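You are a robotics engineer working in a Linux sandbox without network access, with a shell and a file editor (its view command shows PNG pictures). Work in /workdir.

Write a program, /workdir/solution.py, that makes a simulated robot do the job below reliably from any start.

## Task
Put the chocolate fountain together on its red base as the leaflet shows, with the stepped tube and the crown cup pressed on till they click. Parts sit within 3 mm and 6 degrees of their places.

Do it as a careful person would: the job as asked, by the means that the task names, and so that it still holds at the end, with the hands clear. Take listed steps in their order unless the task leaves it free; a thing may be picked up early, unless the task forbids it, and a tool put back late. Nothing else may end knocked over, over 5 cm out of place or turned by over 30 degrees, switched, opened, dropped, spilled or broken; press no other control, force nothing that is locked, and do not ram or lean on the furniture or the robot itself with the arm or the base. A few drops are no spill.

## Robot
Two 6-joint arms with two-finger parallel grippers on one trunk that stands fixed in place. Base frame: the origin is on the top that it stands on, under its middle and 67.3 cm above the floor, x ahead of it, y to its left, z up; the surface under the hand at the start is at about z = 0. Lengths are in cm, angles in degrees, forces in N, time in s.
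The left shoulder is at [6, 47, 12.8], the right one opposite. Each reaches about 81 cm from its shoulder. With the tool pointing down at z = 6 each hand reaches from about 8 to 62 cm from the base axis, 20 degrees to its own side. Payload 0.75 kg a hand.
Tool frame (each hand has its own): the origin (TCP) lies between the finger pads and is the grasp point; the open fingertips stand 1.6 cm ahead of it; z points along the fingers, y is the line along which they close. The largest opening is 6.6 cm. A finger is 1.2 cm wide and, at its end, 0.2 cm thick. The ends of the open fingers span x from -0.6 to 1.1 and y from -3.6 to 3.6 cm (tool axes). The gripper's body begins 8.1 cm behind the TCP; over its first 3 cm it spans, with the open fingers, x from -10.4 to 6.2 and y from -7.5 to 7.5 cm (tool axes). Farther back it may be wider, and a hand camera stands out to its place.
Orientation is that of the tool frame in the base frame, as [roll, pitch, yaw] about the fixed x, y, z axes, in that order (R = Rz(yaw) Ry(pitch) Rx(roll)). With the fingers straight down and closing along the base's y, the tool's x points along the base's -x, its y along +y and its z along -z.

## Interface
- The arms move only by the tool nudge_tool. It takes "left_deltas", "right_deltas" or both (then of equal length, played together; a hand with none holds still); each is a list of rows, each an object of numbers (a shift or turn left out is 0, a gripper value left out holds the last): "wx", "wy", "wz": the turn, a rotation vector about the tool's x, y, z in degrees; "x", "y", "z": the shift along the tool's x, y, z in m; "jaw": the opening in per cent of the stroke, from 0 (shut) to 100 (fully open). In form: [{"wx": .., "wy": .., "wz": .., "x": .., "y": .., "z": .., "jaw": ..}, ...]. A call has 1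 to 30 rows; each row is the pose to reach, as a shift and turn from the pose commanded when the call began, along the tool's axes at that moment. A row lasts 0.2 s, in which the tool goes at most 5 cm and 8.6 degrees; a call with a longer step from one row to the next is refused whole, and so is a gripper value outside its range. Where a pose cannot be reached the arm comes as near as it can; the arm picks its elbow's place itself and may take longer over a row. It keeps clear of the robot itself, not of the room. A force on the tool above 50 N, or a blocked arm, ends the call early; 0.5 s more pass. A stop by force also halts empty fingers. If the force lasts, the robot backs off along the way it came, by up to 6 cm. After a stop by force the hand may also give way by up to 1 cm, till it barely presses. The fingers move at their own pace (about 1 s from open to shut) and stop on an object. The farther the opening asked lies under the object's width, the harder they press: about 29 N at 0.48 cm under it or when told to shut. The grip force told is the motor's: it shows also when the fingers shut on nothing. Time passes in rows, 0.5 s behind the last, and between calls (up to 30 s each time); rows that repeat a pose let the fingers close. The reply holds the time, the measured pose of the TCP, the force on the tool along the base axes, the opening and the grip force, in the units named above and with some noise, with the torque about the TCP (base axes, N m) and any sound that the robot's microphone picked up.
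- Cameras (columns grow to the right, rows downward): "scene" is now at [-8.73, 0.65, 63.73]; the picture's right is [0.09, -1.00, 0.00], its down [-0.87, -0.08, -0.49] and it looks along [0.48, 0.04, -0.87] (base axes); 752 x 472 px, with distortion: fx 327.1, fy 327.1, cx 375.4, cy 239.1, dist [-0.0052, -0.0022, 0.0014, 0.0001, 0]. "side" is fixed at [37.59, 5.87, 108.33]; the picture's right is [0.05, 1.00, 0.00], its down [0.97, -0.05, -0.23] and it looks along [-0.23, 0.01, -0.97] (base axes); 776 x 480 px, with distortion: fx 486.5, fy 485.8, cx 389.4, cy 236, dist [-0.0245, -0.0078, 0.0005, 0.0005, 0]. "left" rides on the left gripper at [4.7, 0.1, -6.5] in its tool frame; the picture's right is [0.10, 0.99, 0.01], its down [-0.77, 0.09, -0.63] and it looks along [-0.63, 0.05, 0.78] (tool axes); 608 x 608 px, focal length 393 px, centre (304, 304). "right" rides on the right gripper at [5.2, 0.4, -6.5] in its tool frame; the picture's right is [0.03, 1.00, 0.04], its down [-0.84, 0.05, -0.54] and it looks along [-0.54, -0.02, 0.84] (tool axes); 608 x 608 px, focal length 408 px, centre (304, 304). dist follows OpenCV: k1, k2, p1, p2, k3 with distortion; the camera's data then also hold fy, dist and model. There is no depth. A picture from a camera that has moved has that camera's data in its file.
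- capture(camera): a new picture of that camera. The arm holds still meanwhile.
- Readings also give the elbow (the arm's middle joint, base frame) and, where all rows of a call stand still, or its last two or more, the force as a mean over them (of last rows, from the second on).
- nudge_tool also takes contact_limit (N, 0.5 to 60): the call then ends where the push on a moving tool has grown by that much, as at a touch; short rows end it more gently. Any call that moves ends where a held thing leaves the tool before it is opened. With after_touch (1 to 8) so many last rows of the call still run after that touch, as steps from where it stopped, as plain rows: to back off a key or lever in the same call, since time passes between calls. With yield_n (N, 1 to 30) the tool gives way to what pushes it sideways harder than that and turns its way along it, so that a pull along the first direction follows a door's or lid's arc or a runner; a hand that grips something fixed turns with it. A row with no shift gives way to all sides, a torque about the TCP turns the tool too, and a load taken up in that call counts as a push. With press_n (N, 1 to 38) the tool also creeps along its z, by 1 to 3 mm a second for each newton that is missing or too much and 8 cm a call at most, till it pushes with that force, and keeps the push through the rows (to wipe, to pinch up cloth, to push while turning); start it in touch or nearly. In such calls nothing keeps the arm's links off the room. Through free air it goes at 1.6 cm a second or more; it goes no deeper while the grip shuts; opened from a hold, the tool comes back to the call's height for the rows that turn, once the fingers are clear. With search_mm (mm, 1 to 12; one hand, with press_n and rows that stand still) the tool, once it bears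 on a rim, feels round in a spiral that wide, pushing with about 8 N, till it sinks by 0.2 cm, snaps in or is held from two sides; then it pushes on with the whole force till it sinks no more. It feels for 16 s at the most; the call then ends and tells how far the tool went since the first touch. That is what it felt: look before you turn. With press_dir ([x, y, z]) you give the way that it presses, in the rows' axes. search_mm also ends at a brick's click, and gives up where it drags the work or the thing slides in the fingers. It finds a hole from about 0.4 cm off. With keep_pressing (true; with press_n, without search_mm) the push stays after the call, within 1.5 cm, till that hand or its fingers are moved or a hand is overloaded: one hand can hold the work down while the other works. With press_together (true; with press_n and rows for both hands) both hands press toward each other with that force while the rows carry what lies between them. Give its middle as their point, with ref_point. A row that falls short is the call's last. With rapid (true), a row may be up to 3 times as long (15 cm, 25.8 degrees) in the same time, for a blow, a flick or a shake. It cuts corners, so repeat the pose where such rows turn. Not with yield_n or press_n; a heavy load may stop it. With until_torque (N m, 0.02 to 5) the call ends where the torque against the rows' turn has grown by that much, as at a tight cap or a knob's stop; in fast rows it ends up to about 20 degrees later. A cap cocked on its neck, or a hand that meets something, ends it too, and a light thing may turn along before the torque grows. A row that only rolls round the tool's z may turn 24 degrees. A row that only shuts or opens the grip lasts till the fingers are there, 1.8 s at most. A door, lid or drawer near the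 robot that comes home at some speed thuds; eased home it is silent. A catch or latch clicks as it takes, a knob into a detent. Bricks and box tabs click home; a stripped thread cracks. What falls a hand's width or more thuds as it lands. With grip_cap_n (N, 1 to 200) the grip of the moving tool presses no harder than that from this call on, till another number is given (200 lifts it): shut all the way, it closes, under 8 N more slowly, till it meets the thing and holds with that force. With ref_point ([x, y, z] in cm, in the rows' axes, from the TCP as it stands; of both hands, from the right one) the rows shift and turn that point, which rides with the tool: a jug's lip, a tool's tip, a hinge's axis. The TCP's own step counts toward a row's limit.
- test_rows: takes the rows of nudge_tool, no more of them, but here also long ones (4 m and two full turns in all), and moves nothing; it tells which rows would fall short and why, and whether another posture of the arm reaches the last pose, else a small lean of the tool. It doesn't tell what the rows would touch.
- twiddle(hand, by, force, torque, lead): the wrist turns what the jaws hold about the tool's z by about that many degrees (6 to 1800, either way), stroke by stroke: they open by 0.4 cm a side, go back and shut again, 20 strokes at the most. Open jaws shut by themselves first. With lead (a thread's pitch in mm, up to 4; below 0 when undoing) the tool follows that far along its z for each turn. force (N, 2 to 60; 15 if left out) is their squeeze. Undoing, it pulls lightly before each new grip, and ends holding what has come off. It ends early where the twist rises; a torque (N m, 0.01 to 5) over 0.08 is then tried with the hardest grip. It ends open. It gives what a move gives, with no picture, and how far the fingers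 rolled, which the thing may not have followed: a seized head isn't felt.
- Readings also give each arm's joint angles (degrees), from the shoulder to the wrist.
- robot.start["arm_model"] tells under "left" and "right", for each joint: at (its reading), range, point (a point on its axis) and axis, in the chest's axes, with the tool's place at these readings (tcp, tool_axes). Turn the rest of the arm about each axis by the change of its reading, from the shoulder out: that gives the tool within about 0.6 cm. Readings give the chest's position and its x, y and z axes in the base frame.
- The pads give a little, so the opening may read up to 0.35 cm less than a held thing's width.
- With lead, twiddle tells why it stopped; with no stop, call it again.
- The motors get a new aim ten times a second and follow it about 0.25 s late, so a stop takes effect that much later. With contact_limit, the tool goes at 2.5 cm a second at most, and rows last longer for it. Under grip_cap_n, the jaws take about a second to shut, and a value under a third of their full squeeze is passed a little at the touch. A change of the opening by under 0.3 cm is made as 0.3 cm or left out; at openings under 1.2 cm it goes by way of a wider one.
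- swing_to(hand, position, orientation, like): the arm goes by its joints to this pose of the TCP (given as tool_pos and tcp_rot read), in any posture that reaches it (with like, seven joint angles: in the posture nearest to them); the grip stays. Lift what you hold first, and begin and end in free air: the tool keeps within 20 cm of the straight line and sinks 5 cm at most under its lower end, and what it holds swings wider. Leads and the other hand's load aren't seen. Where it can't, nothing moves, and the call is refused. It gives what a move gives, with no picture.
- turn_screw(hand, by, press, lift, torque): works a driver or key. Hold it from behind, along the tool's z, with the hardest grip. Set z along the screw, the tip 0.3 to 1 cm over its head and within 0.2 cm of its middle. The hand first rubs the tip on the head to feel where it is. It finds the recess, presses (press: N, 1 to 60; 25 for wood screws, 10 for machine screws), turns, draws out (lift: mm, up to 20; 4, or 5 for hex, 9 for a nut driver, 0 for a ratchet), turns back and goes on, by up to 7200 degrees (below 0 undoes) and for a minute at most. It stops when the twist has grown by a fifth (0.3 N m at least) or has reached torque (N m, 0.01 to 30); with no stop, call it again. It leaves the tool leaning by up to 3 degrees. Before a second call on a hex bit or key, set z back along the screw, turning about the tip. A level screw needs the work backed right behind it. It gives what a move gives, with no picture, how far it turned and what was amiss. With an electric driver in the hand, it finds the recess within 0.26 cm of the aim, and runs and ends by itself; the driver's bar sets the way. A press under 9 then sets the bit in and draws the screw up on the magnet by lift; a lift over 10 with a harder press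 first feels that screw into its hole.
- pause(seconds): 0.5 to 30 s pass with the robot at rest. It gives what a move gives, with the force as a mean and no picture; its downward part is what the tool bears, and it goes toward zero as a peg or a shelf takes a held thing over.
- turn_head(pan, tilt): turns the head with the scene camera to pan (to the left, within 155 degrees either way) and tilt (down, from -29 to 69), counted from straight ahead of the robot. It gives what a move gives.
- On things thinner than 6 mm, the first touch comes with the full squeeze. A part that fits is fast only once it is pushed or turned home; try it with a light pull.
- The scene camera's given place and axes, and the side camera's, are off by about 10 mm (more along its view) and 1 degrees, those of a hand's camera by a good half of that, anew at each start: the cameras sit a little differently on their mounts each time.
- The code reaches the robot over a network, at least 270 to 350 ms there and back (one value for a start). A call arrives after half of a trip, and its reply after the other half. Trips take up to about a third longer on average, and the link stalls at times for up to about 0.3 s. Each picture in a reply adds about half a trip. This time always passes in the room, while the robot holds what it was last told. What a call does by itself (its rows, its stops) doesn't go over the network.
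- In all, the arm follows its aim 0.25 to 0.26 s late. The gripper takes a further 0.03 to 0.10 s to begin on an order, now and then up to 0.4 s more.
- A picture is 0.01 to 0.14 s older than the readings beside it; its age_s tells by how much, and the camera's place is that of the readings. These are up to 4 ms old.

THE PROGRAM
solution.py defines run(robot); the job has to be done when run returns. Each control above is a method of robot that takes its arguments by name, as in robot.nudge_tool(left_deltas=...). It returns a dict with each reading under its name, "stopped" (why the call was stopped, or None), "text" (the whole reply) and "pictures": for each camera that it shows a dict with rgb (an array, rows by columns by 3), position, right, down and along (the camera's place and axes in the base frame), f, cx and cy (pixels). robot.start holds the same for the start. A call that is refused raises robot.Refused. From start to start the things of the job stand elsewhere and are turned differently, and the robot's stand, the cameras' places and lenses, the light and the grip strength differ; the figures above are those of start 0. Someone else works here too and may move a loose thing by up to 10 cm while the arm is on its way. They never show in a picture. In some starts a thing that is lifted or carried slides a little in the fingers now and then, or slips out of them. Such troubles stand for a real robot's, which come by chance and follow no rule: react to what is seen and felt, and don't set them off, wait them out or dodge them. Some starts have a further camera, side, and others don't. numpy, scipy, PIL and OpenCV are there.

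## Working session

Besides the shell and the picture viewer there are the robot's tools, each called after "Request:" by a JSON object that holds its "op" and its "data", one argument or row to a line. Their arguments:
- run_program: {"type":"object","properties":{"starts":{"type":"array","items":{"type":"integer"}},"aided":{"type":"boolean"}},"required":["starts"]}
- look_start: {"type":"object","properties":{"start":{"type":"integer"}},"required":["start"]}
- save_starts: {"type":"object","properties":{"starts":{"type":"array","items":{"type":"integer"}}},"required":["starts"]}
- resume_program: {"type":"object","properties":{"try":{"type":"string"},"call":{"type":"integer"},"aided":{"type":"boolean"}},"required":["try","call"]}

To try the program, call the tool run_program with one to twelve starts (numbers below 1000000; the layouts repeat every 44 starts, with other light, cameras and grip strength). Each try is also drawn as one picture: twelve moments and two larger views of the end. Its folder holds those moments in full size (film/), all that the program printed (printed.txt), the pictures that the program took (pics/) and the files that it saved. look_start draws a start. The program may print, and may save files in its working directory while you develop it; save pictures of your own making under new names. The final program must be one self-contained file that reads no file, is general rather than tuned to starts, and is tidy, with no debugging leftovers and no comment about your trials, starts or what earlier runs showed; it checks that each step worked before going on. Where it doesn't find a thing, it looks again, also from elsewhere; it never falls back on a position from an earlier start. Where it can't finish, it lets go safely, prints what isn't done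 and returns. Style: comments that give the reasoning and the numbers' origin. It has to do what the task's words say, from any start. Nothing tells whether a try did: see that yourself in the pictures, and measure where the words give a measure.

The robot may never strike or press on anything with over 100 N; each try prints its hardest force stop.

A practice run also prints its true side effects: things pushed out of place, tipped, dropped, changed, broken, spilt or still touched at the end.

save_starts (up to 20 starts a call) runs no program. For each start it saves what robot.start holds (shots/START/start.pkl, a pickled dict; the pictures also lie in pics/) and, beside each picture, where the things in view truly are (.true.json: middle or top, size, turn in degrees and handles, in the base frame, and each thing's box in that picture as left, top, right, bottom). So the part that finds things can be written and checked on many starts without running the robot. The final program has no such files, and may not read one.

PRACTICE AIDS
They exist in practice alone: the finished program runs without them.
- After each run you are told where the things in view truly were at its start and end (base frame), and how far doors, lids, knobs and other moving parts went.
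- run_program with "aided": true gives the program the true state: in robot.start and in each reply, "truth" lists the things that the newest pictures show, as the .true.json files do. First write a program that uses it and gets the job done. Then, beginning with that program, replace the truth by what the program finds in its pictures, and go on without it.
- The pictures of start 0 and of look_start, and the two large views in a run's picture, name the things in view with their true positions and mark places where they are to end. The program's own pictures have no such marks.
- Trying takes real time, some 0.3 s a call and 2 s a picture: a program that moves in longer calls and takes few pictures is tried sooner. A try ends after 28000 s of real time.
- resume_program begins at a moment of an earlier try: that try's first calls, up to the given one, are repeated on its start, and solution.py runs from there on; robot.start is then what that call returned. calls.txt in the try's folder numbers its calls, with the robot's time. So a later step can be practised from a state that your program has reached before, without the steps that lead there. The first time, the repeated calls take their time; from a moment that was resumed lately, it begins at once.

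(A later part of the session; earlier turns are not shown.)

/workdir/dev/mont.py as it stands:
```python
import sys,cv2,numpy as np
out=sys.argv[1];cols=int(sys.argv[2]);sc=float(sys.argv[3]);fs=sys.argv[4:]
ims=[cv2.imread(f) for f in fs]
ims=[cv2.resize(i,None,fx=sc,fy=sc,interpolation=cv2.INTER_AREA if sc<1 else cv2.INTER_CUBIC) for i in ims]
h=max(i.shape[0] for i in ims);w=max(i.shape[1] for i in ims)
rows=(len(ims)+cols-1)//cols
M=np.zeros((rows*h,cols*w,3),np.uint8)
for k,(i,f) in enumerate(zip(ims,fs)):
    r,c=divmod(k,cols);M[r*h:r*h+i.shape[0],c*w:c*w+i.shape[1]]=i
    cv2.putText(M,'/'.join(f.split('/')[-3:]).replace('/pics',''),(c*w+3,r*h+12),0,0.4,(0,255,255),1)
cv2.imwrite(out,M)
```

```bash
cd /workdir/runs/005_start35; ls . pics | head -80 | tr '\n' ' '; sed -n 2,62p printed.txt | cut -c1-420; head -5 calls.txt; cd /workdir;  python3 dev/mont.py v/m1.png 2 1.2 $(ls runs/005_start35/pics/*.png | sed -n 7,12p)
```

```text
.: calls.txt film film.png log.pkl pics printed.txt solution.py  pics: 000_left.json 000_left.png 000_right.json 000_right.png 000_scene.json 000_scene.png 000_side.json 000_side.png 002_left.json 002_left.png 004_left.json 004_left.png 006_left.json 006_left.png 009_left.json 009_left.png 011_left.json 011_left.png 014_left.json 014_left.png 017_right.json 017_right.png 020_right.json 020_right.png 022_right.json 022_right.png 027_left.json 027_left.png 030_left.json 030_left.png 032_left.json 032_left.png 037_right.json 037_right.png 043_right.json 043_right.png 045_right.json 045_right.png 050_left.json 050_left.png 053_left.json 053_left.png 055_left.json 055_left.png 060_right.json 060_right.png 063_right.json 063_right.png 068_right.json 068_right.png 070_right.json 070_right.png 073_right.json 073_right.png 078_right.json 078_right.png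 080_right.json 080_right.png 082_right.json 082_right.png 088_right.json 088_right.png 090_right.json 090_right.png 096_left.json 096_left.png 098_left.json 098_left.png 101_left.json 101_left.png clock: 0.9
left_tool_pos: [39.47, 47.08, 23.74]
left_tcp_rot: [-179.9, -1.2, -180.0]
left_wrist_force: [-1.0, 0.0, -0.8]
left_torque: [0.03, -0.09, -0.01]
left_opening: 6.6
left_grasp_force: 0.0
left_joint angles: [-0.2, -3.9, 0.0, 92.7, 0.1, 92.4, -0.2]
left_elbow: [9.91, 47.0, 43.11]
right_tool_pos: [27.37, -31.68, 36.33]
right_tcp_rot: [-179.5, -0.5, -179.9]
right_wrist_force: [0.0, 0.7, 1.4]
right_torque: [0.01, 0.04, -0.04]
right_opening: 6.6
right_grasp_force: 0.0
right_joint angles: [35.8, -12.3, 0.0, 76.7, -0.1, 116.2, 35.6]
right_elbow: [5.48, -47.3, 43.4]
left joints allow a turn about the tool's z of: [170.0, -170.0]
chest position: [0.01, 0.01, 12.79]
chest axes: [[1.0, 0.0, 0.0], [0.0, 1.0, 0.0], [0.0, 0.0, 1.0]]
head pan, tilt: [-9.4, 59.1]
dict_keys(['stopped', 'text', 'clock', 'left_tool_pos', 'left_tcp_rot', 'left_wrist_force', 'left_torque', 'left_opening', 'left_grasp_force', 'left_joint angles', 'left_elbow', 'right_tool_pos', 'right_tcp_rot', 'right_wrist_force', 'right_torque', 'right_opening', 'right_grasp_force', 'right_joint angles', 'right_elbow', "left joints allow a turn about the tool's z of", 'chest position', 'chest axes', 'head pan, ti
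taken
dict_keys(['stopped', 'text', 'taken', 'truth', 'pictures'])
left t 3.2 err [-0.32  0.13 -0.96] q [ 31.9   8.4  81.1 -14.6  58.3  26. ] dq [ 0.   0.3  0.9  0.1  0.7 -0.1] [-2.5, 1.3, -1.4] None
left t 5.0 err [-0.24  0.48 -1.08] q [17.3 21.8 68.4 -5.1 55.1  9. ] dq [-0.2  0.3  0.9 -0.5  0.6  0.4] [-4.5, 1.2, -1.0] None
left t 6.7 err [ 0.11  0.1  -0.28] q [18.1 23.7 74.7 -4.1 56.9  9.6] dq [-0.1  0.3  0.  -0.1 -0.2 -0.2] [-1.4, 0.1, 1.4] None
left t 9.2 err [-0.03 -0.04 -2.14] q [ 35.6  50.2  18.4 -14.6  79.4  24.2] dq [-0.   0.5  2.7  0.1 -0.7  0. ] [0.8, 0.0, -0.9] None
left t 11.1 err [ 0.2   0.08 -2.5 ] q [ 36.1  46.3  35.6 -11.1  75.7  26.7] dq [-0.1  2.8 -1.  -0.1  0.6 -0.2] [9.0, -5.6, 1.3] None
fountain base
right t 13.5 err [ 0.05 -0.06 -0.14] q [76.8 -5.6 77.7 -0.  97.9  0. ] dq [-0.1  0.   0.2  0.1  0.2 -0.1] [-0.4, 1.2, 2.6] None
right t 15.1 err [-0.03 -0.18 -0.68] q [ 76.8  22.2  62.1   0.  105.6  -0. ] dq [-0.   0.2  1.1 -0.1 -0.2  0. ] [-1.1, -5.1, -2.3] None
right t 17.7 err [ 0.02 -0.01 -0.7 ] q [ 76.8 -13.5 116.4   0.   57.   -0. ] dq [-0.   1.2 -0.  -0.1  0.5  0. ] [1.4, 3.2, 0.5] None
right t 20.1 err [ 0.02 -0.05 -0.44] q [ 76.8 -29.3 151.3   0.   13.   -0. ] dq [ 0.1  0.8 -0.1 -1.2  0.4  1.3] [1.4, 2.6, -0.4] None
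right t 23.4 err [ 0.03 -0.04 -0.69] q [76.8 -5.6 77.7 -0.  97.9  0. ] dq [-0.1  0.1  1.2  0.  -0.4 -0.3] [-0.8, -3.5, -3.6] None
steel basin
left t 25.4 err [ 0.56 -0.17 -0.78] q [39.2 -5.6 77.7  0.  97.9  0. ] dq [-0.3  1.4 -0.1 -0.1 -0.2  0.2] [3.3, -2.6, 1.2] None
left t 27.3 err [-0.01  0.2  -0.67] q [ 39.2  37.   41.2  -0.  111.8  -0. ] dq [-0.2  0.3  0.9  0.  -0.2 -0.1] [-5.3, 5.0, -1.9] None
left t 30.1 err [-0.08 -0.03 -1.02] q [ 39.2  -2.7 109.1  -0.   53.5  -0. ] dq [ 0.1  1.5 -0.1  0.1  0.6  0. ] [3.1, -2.8, 0.8] None
left t 32.6 err [-0.01  0.21 -0.72] q [ 39.2 -14.1 144.9   0.    4.2  -0. ] dq [-0.2  1.1 -0.  -1.1  0.4  1. ] [2.1, -2.2, -0.9] None
left t 35.9 err [ 0.04  0.05 -0.59] q [39.2 -5.6 77.7  0.  97.9  0. ] dq [-0.1  0.1  1.  -0.  -0.3 -0. ] [-2.3, 1.6, -3.0] None
auger
right t 38.3 err [ 0.01  0.   -0.64] q [ 7.6 -5.6 77.7  0.  97.9 -0. ] dq [ 0.1  0.5  0.7 -0.1 -0.  -0.1] [-0.8, 0.4, -1.5] None
right t 40.8 err [-0.1   0.03 -0.19] q [  7.6 -52.7 150.9   0.   36.8  -0. ] dq [-0.   0.2 -0.   0.2  0.4 -0.4] [0.8, 0.1, 1.1] None
right t 43.6 err [-0.05  0.02 -0.67] q [ 7.6 -5.6 77.7  0.  97.9 -0. ] dq [ 0.1  0.1  1.1 -0.1 -0.3  0.2] [-2.8, -0.4, -2.7] None
wide tower tube
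right t 46.3 err [ 0.   -0.01 -0.52] q [92.2 -5.6 77.7  0.  97.9 -0. ] dq [ 0.   0.3  0.5 -0.   0.1  0.1] [0.4, -1.2, -0.8] None
right t 48.2 err [ 0.03  0.06 -0.25] q [ 92.2 -18.6 120.    0.   88.6  -0. ] dq [-0.1  0.9 -0.2 -0.   0.3 -0.1] [-0.4, 3.1, 1.6] None
right t 50.4 err [ 0.01 -0.11 -0.05] q [ 92.2 -55.8 147.8   0.   68.1  -0. ] dq [ 0.2  0.1 -0.1 -0.2  0.4  0.2] [0.4, 1.4, 0.9] None
no ik right [  5.56782374 -35.57133884  10.16707134]
right t 53.2 err [ 0.03 -0.14 -0.63] q [92.2 -5.6 77.7  0.  97.9 -0. ] dq [-0.1 -0.1  1.3  0.1 -0.4 -0.2] [-0.3, -3.1, -3.0] None
large tier
left t 54.5 err [ 0.07  0.06 -0.53] q [51.4 -5.6 77.7 -0.  97.9  0. ] dq [-0.1  0.4  0.5  0.   0.2 -0. ] [0.0, 1.0, 0.3] None
left t 55.9 err [ 0.03  0.07 -0.04] q [ 51.4   0.6 102.3  -0.   87.1  -0. ] dq [-0.2  0.   0.1  0.1  0.1 -0.1] [-0.1, -0.1, 0.8] None
left t 58.2 err [-0.06  0.06 -0.35] q [ 51.4 -31.3 139.7   0.   51.6   0. ] dq [ 0.2  0.8 -0.1 -0.3  0.4  0.2] [2.3, -1.7, 0.6] None
left t 60.4 err [ 0.02  0.2  -0.22] q [ 51.4 -53.2 169.3   0.   18.9  -0. ] dq [-0.5  0.4 -0.   0.4  0.6 -1. ] [1.3, -2.0, 1.2] None
left t 63.6 err [ 0.07  0.1  -0.59] q [51.4 -5.6 77.7 -0.  97.9  0. ] dq [-0.2  0.1  0.9  0.1 -0.2 -0. ] [-2.2, 3.4, -2.0] None
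middle tier
right t 66.0 err [-0.08  0.09 -0.61] q [24.3 -5.6 77.7  0.  97.9 -0. ] dq [ 0.4  0.4  0.6 -0.2  0.2 -0.1] [-0.7, -0.9, -1.7] None
right t 68.2 err [-0.02  0.03 -0.07] q [ 24.3 -33.7 135.7  -0.   88.   -0. ] dq [ 0.2  0.6 -0.2  0.   0.3 -0.1] [1.4, 0.9, 1.7] None
right t 70.6 err [-0.1  -0.04 -0.01] q [ 24.3 -79.9 156.    0.   83.9  -0. ] dq [-0.   0.3 -0.2  0.1  0.5 -0.3] [0.1, 0.2, 1.8] None
1 0.9 s nudge_tool
2 1.3 s capture
3 3.2 s swing_to
4 3.5 s capture
5 5.0 s swing_to
```

```bash
cd /workdir; P=runs/005_start35/pics; python3 dev/mont.py v/m1.png 2 1.2 $P/0{06,09,11,14}_left.png; python3 -c "
import cv2;cv2.imwrite('v/m1.png',cv2.imread('v/m1.png')[::-1,::-1])"; python3 dev/mont.py v/m2.png 3 .8 $P/0{17,20,22,27,30,32,37,43,45}_*.png
```

```text
(no output)
```

View /workdir/v/m1.png

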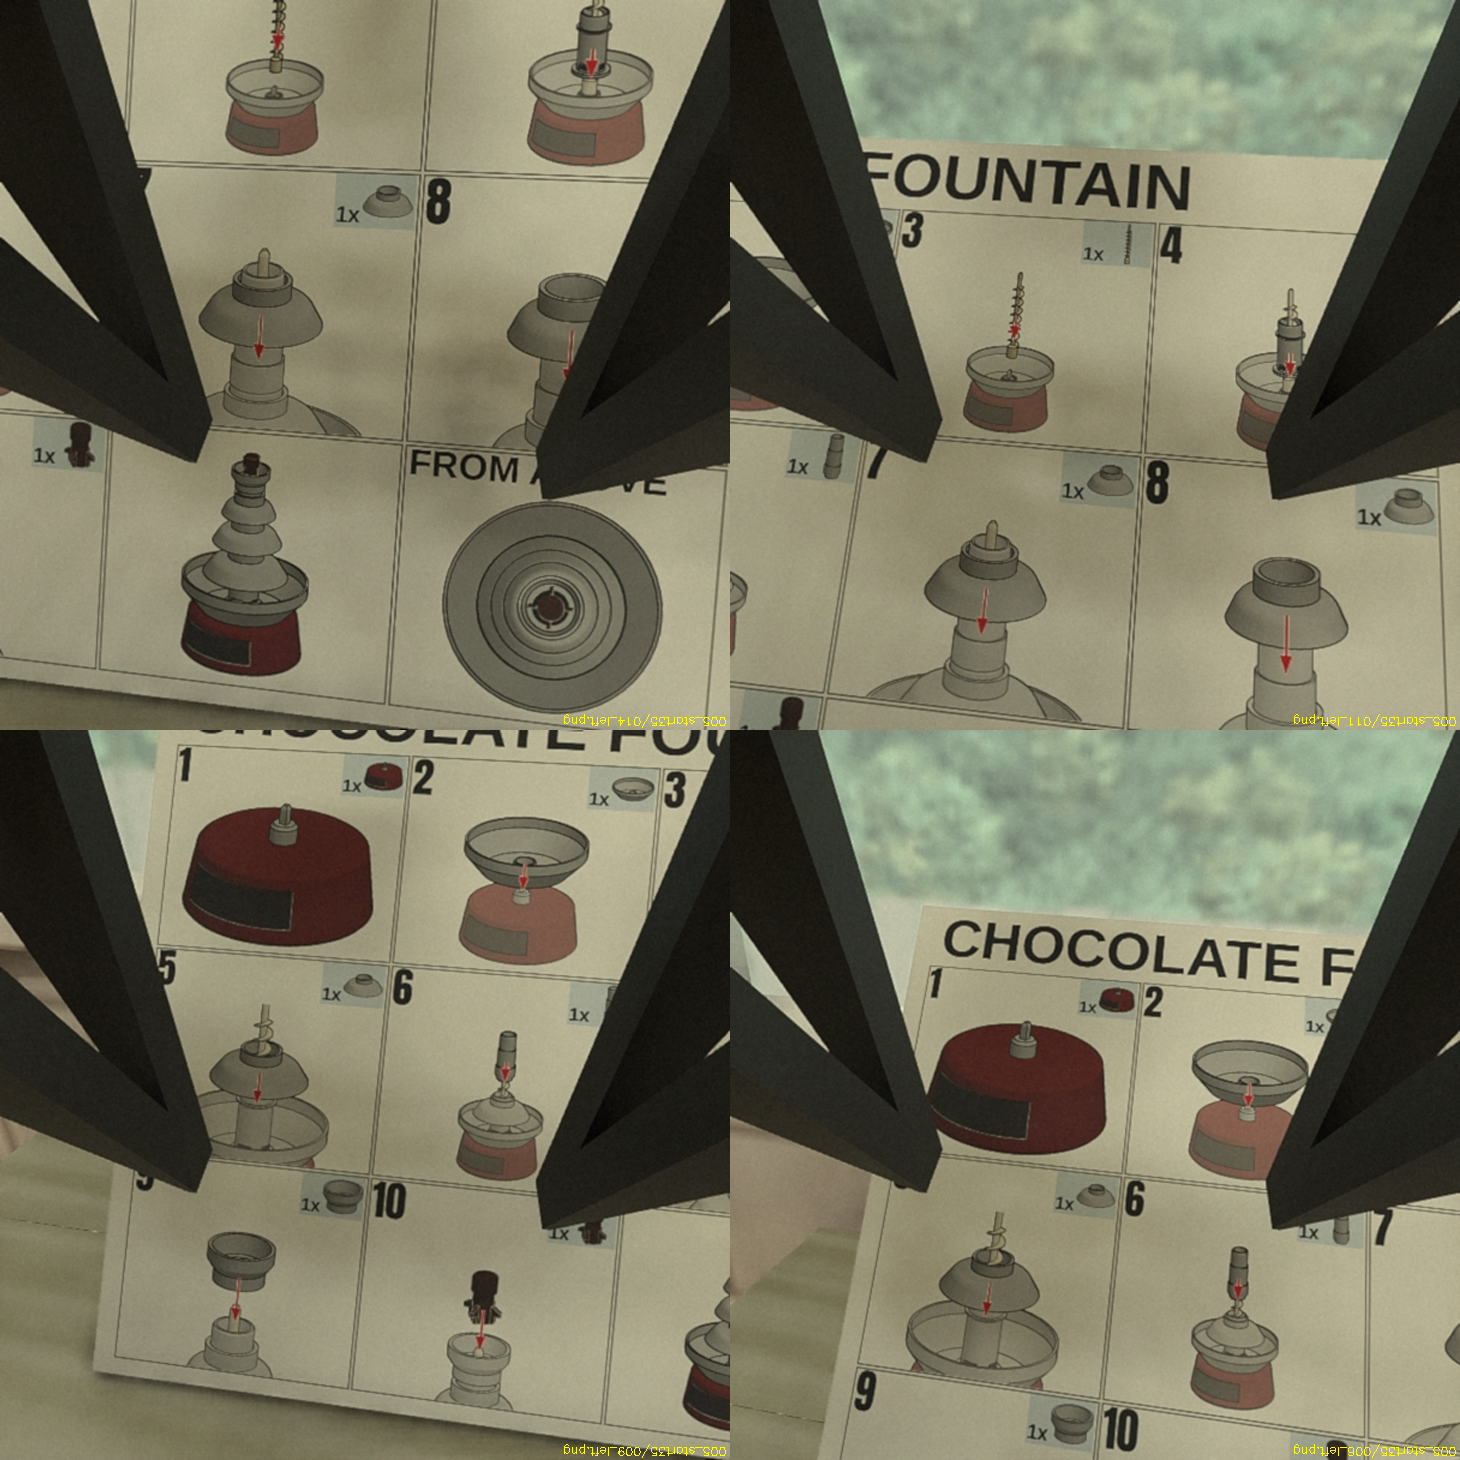

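View /workdir/v/m2.png

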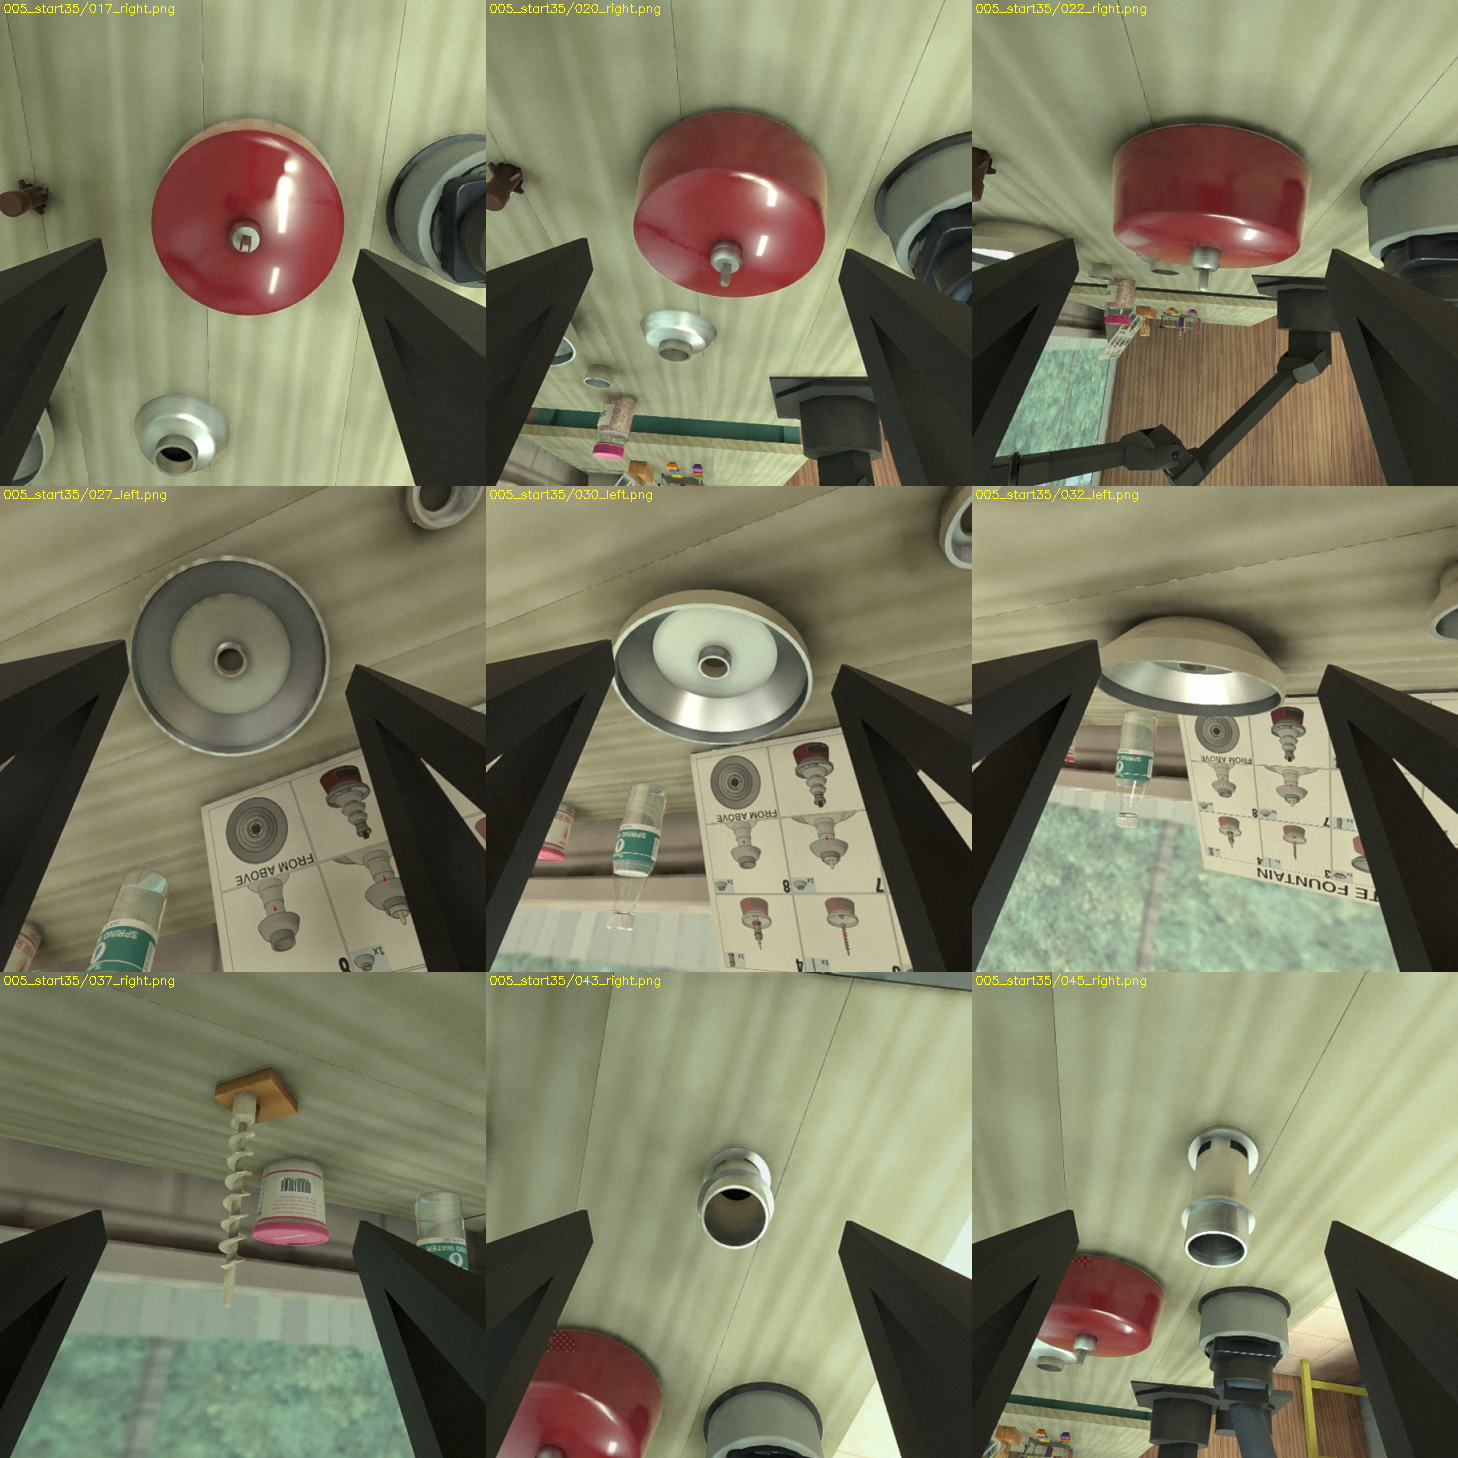

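```bash
cd /workdir; cat > dev/crops.py <<'E'
import pickle,sys,cv2,numpy as np
L=pickle.load(open('runs/005_start35/log.pkl','rb'))
def crop(i,name,S=360):
    c,r=L[i];im=r['pictures'][c]['rgb'][:,:,::-1]
    t=[t for t in r['truth'] if t['name']==name][0]
    b=t['box'];
    if isinstance(b,dict): b=b[c]
    cx,cy=(b[0]+b[2])/2,(b[1]+b[3])/2;w=max(b[2]-b[0],b[3]-b[1])*1.2
    k=S/w
    o=cv2.warpAffine(np.ascontiguousarray(im),np.array([[-k,0,S/2+k*cx],[0,-k,S/2+k*cy]]),(S,S),flags=cv2.INTER_CUBIC)
    o=(255*(o/255.)**.7).astype(np.uint8)
    cv2.putText(o,f'{i} {name}',(3,12),0,.4,(0,0,255));return o
if __name__=='__main__':
  out=[]
  for i,(c,r) in enumerate(L):
    best=min(r['truth'],key=lambda t:np.hypot((t['box'][0]+t['box'][2])/2-304,(t['box'][1]+t['box'][3])/2-260),default=None)
    if best and i>11 and best['name'] not in('jar of sprinkles',): out.append(crop(i,best['name']))
  print(L[8][1]['truth'][:2],len(out))
  while len(out)%5: out.append(out[0]*0)
  cv2.imwrite('v/m1.png',np.vstack([np.hstack(out[i:i+5]) for i in range(0,len(out),5)]))
E
python3 dev/crops.py
```

```text
Traceback (most recent call last):
  File "/workdir/dev/crops.py", line 16, in <module>
    best=min(r['truth'],key=lambda t:np.hypot((t['box'][0]+t['box'][2])/2-304,(t['box'][1]+t['box'][3])/2-260),default=None)
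  File "/workdir/dev/crops.py", line 16, in <lambda>
    best=min(r['truth'],key=lambda t:np.hypot((t['box'][0]+t['box'][2])/2-304,(t['box'][1]+t['box'][3])/2-260),default=None)
                                               ~^^^^^^^
KeyError: 'box'
```

View /workdir/v/m1.png

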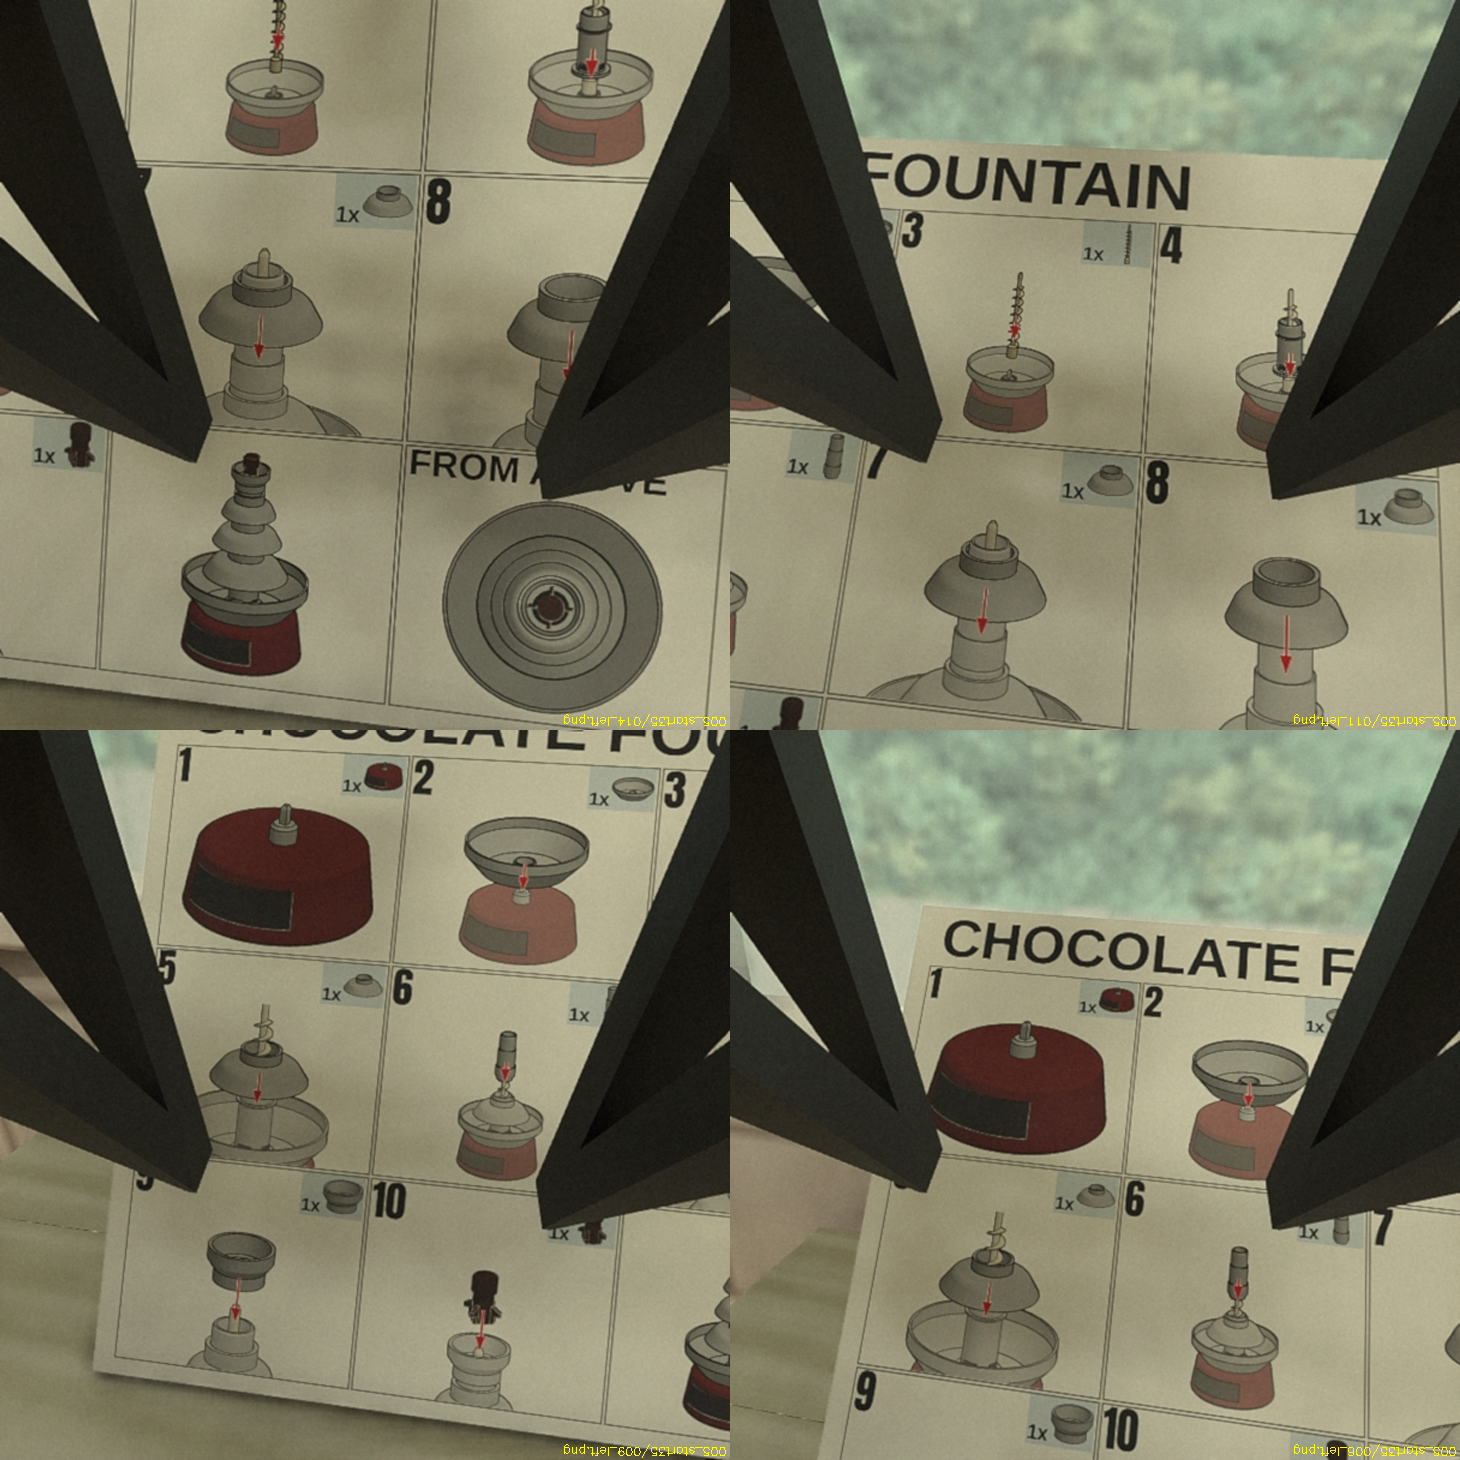

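```bash
cd /workdir; cat > dev/crops.py <<'E'
import pickle,sys,cv2,numpy as np
L=pickle.load(open('runs/005_start35/log.pkl','rb'))
def proj(p,X):
    v=np.array(X)-p['position'];z=v@p['along']
    return np.array([p['cx']+p['f']*(v@p['right'])/z,p['cy']+p['f']*(v@p['down'])/z]),z
def crop(i,t,S=340):
    c,r=L[i];p=r['pictures'][c];im=p['rgb'][:,:,::-1]
    (cx,cy),z=proj(p,t['centre']);w=max(t['size'])*p['f']/z*1.15+45
    k=S/w
    o=cv2.warpAffine(np.ascontiguousarray(im),np.array([[-k,0,S/2+k*cx],[0,-k,S/2+k*cy]]),(S,S),flags=cv2.INTER_CUBIC)
    o=(255*(o/255.)**.8).astype(np.uint8)
    cv2.circle(o,(S//2,S//2),2,(0,0,255))
    cv2.putText(o,f'{i} {t["name"]} {c}',(3,12),0,.4,(0,0,255));return o
out=[]
for i,(c,r) in enumerate(L):
    best=min(r['truth'],key=lambda t:np.linalg.norm(proj(r['pictures'][c],t['centre'])[0]-[304,240]),default=None)
    if best and i>11 and best['name'] not in('jar of sprinkles',): out.append(crop(i,best))
print(L[8][1]['truth'][:2],len(out))
while len(out)%5: out.append(out[0]*0)
cv2.imwrite('v/m3.png',np.vstack([np.hstack(out[i:i+5]) for i in range(0,len(out),5)]))
E
python3 dev/crops.py
```

```text
[{'name': 'fountain base', 'centre': [16.5, -2.2, 4.1], 'size': [14.4, 14.4, 8.9], 'yaw': 159.0, 'tilt': 0, 'foot_top_z': [-0.4, 8.5]}, {'name': 'steel basin', 'centre': [46.0, 14.4, 1.7], 'size': [15.1, 15.1, 4.0], 'yaw': -132.0, 'tilt': 0, 'foot_top_z': [-0.4, 3.7]}] 19
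```

View /workdir/v/m3.png

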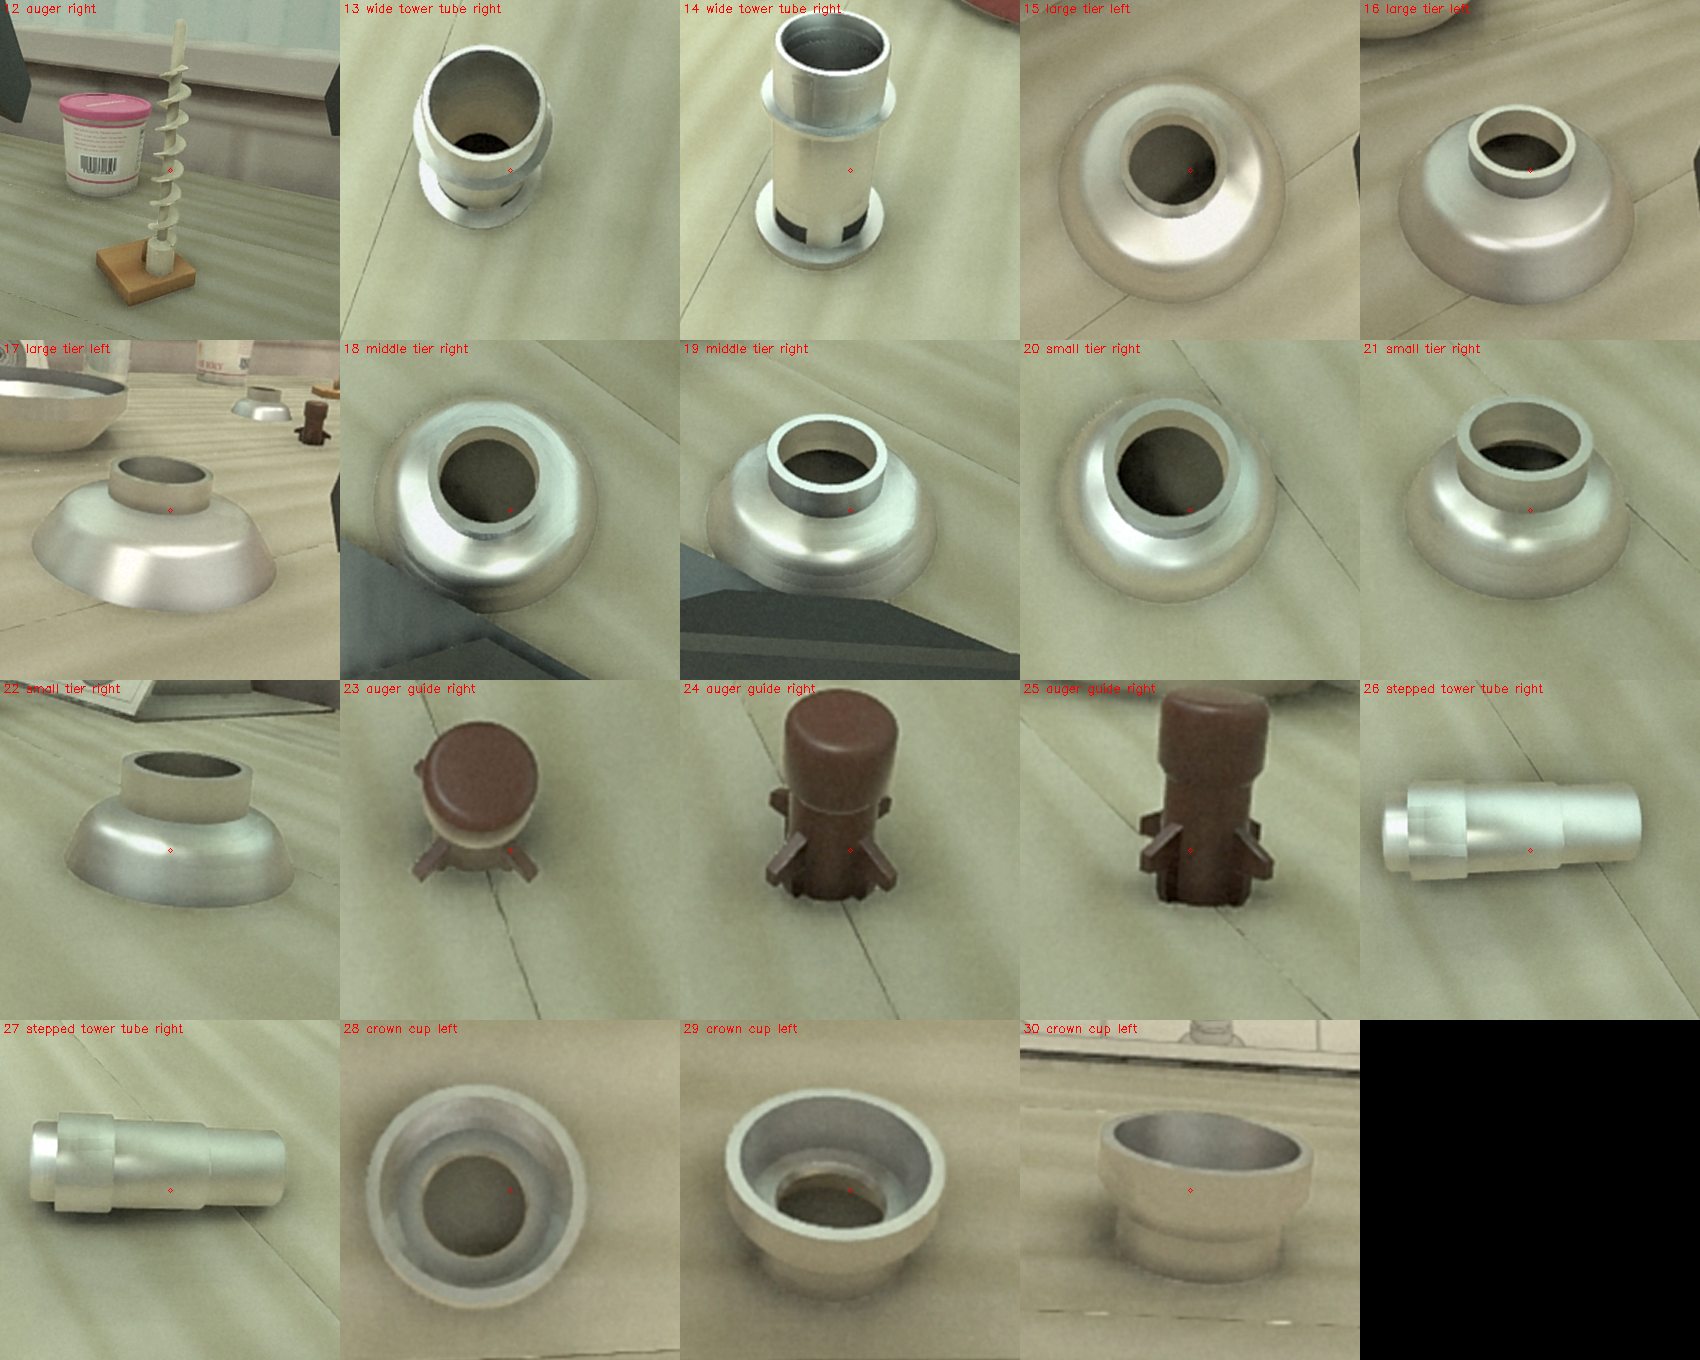

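```bash
cd /workdir; cat > dev/common.py <<'E'
import json,glob,pickle,numpy as np
np.set_printoptions(precision=3,suppress=True,linewidth=200)
PARTS=['fountain base','steel basin','auger','wide tower tube','large tier','stepped tower tube','middle tier','small tier','crown cup','auger guide']
def truth(s):
    th={}
    for f in glob.glob(f'/workdir/shots/{s}/pics/*.true.json'):
        for t in json.load(open(f))['things']: th[t['name']]=t
    return th
def start(s): return pickle.load(open(f'/workdir/shots/{s}/start.pkl','rb'))
E
cd dev; python3 - <<'E'
from common import *
S=np.array([[truth(s)[n]['size'] for n in PARTS] for s in range(60)])
for k,ref in((0,(1,16)),(2,(2,18))):
    sc=S[:,:,k].sum(1);r=(S[:,:,k]/sc[:,None]).mean(0);f=ref[1]/r[ref[0]]
    print(dict(zip(PARTS,(r*f).round(3).tolist())),abs(S[:,:,k]-sc[:,None]*r).max());print((sc/f).round(2))
print(np.mean([ (truth(s)['auger']['foot_top_z'][0]-truth(s)['steel basin']['foot_top_z'][0])/truth(s)['auger']['size'][2]*18 for s in range(60)]))
print([np.round(np.array(truth(s)['auger']['centre'][:2])-truth(s)['drying peg']['centre'][:2],1).tolist() for s in range(20) if 'drying peg' in truth(s)])
import cv2
o=[]
for s,h in((3,'left'),(4,'right'),(9,'right'),(13,'right'),(16,'right'),(20,'left')):
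    im=start(s)['pictures'][h]['rgb'][:,:,::-1];o.append((255*(im/255.)**.5).astype(np.uint8))
cv2.imwrite('../v/m1.png',cv2.resize(np.vstack([np.hstack(o[:3]),np.hstack(o[3:])]),None,fx=.8,fy=.8,interpolation=cv2.INTER_AREA))
E
```

```text
{'fountain base': 15.259, 'steel basin': 16.0, 'auger': 2.103, 'wide tower tube': 5.023, 'large tier': 10.788, 'stepped tower tube': 3.765, 'middle tier': 8.749, 'small tier': 6.883, 'crown cup': 4.836, 'auger guide': 3.258} 0.0771838453692073
[1.   0.95 1.12 1.   1.08 1.04 0.93 1.03 0.96 0.95 1.01 1.07 0.96 0.94 1.11 0.99 1.07 1.07 1.02 1.   1.02 0.96 1.01 0.99 0.93 1.09 0.96 0.95 0.96 0.97 0.98 0.98 1.01 0.95 1.03 0.94 1.03 1.11 1.09
 0.96 0.97 0.96 1.08 0.97 1.   0.95 1.12 1.   1.08 1.04 0.93 1.03 0.96 0.95 1.01 1.07 0.96 0.94 1.11 0.99]
{'fountain base': 9.675, 'steel basin': 4.404, 'auger': 18.0, 'wide tower tube': 8.809, 'large tier': 3.633, 'stepped tower tube': 9.772, 'middle tier': 3.344, 'small tier': 3.059, 'crown cup': 2.682, 'auger guide': 4.022} 0.06779362785320586
[1.   0.95 0.94 0.92 0.99 1.   0.98 1.01 0.95 0.96 1.02 0.97 0.93 0.9  0.96 1.02 0.98 1.04 0.99 0.92 0.94 0.96 0.93 0.94 1.   0.99 0.97 0.94 0.93 0.93 0.93 1.02 0.96 0.92 0.96 0.92 0.94 0.99 0.94
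 0.95 0.93 0.99 1.01 0.92 1.   0.95 0.94 0.92 0.99 1.   0.98 1.01 0.95 0.96 1.02 0.97 0.93 0.9  0.96 1.02]
1.3343735950201794
[[0.0, 0.0], [0.0, 0.0], [-1.7, -0.2], [-2.0, -1.2], [-1.2, -1.0], [-1.3, 0.1], [-1.4, 1.4], [1.3, 1.1], [2.0, 0.6], [1.5, 1.2], [-0.1, -1.3], [1.6, 0.5], [0.0, 0.0], [-1.7, 0.4], [-0.1, 1.8], [-1.7, -0.9], [-1.5, 1.6], [-1.4, -0.7]]
```

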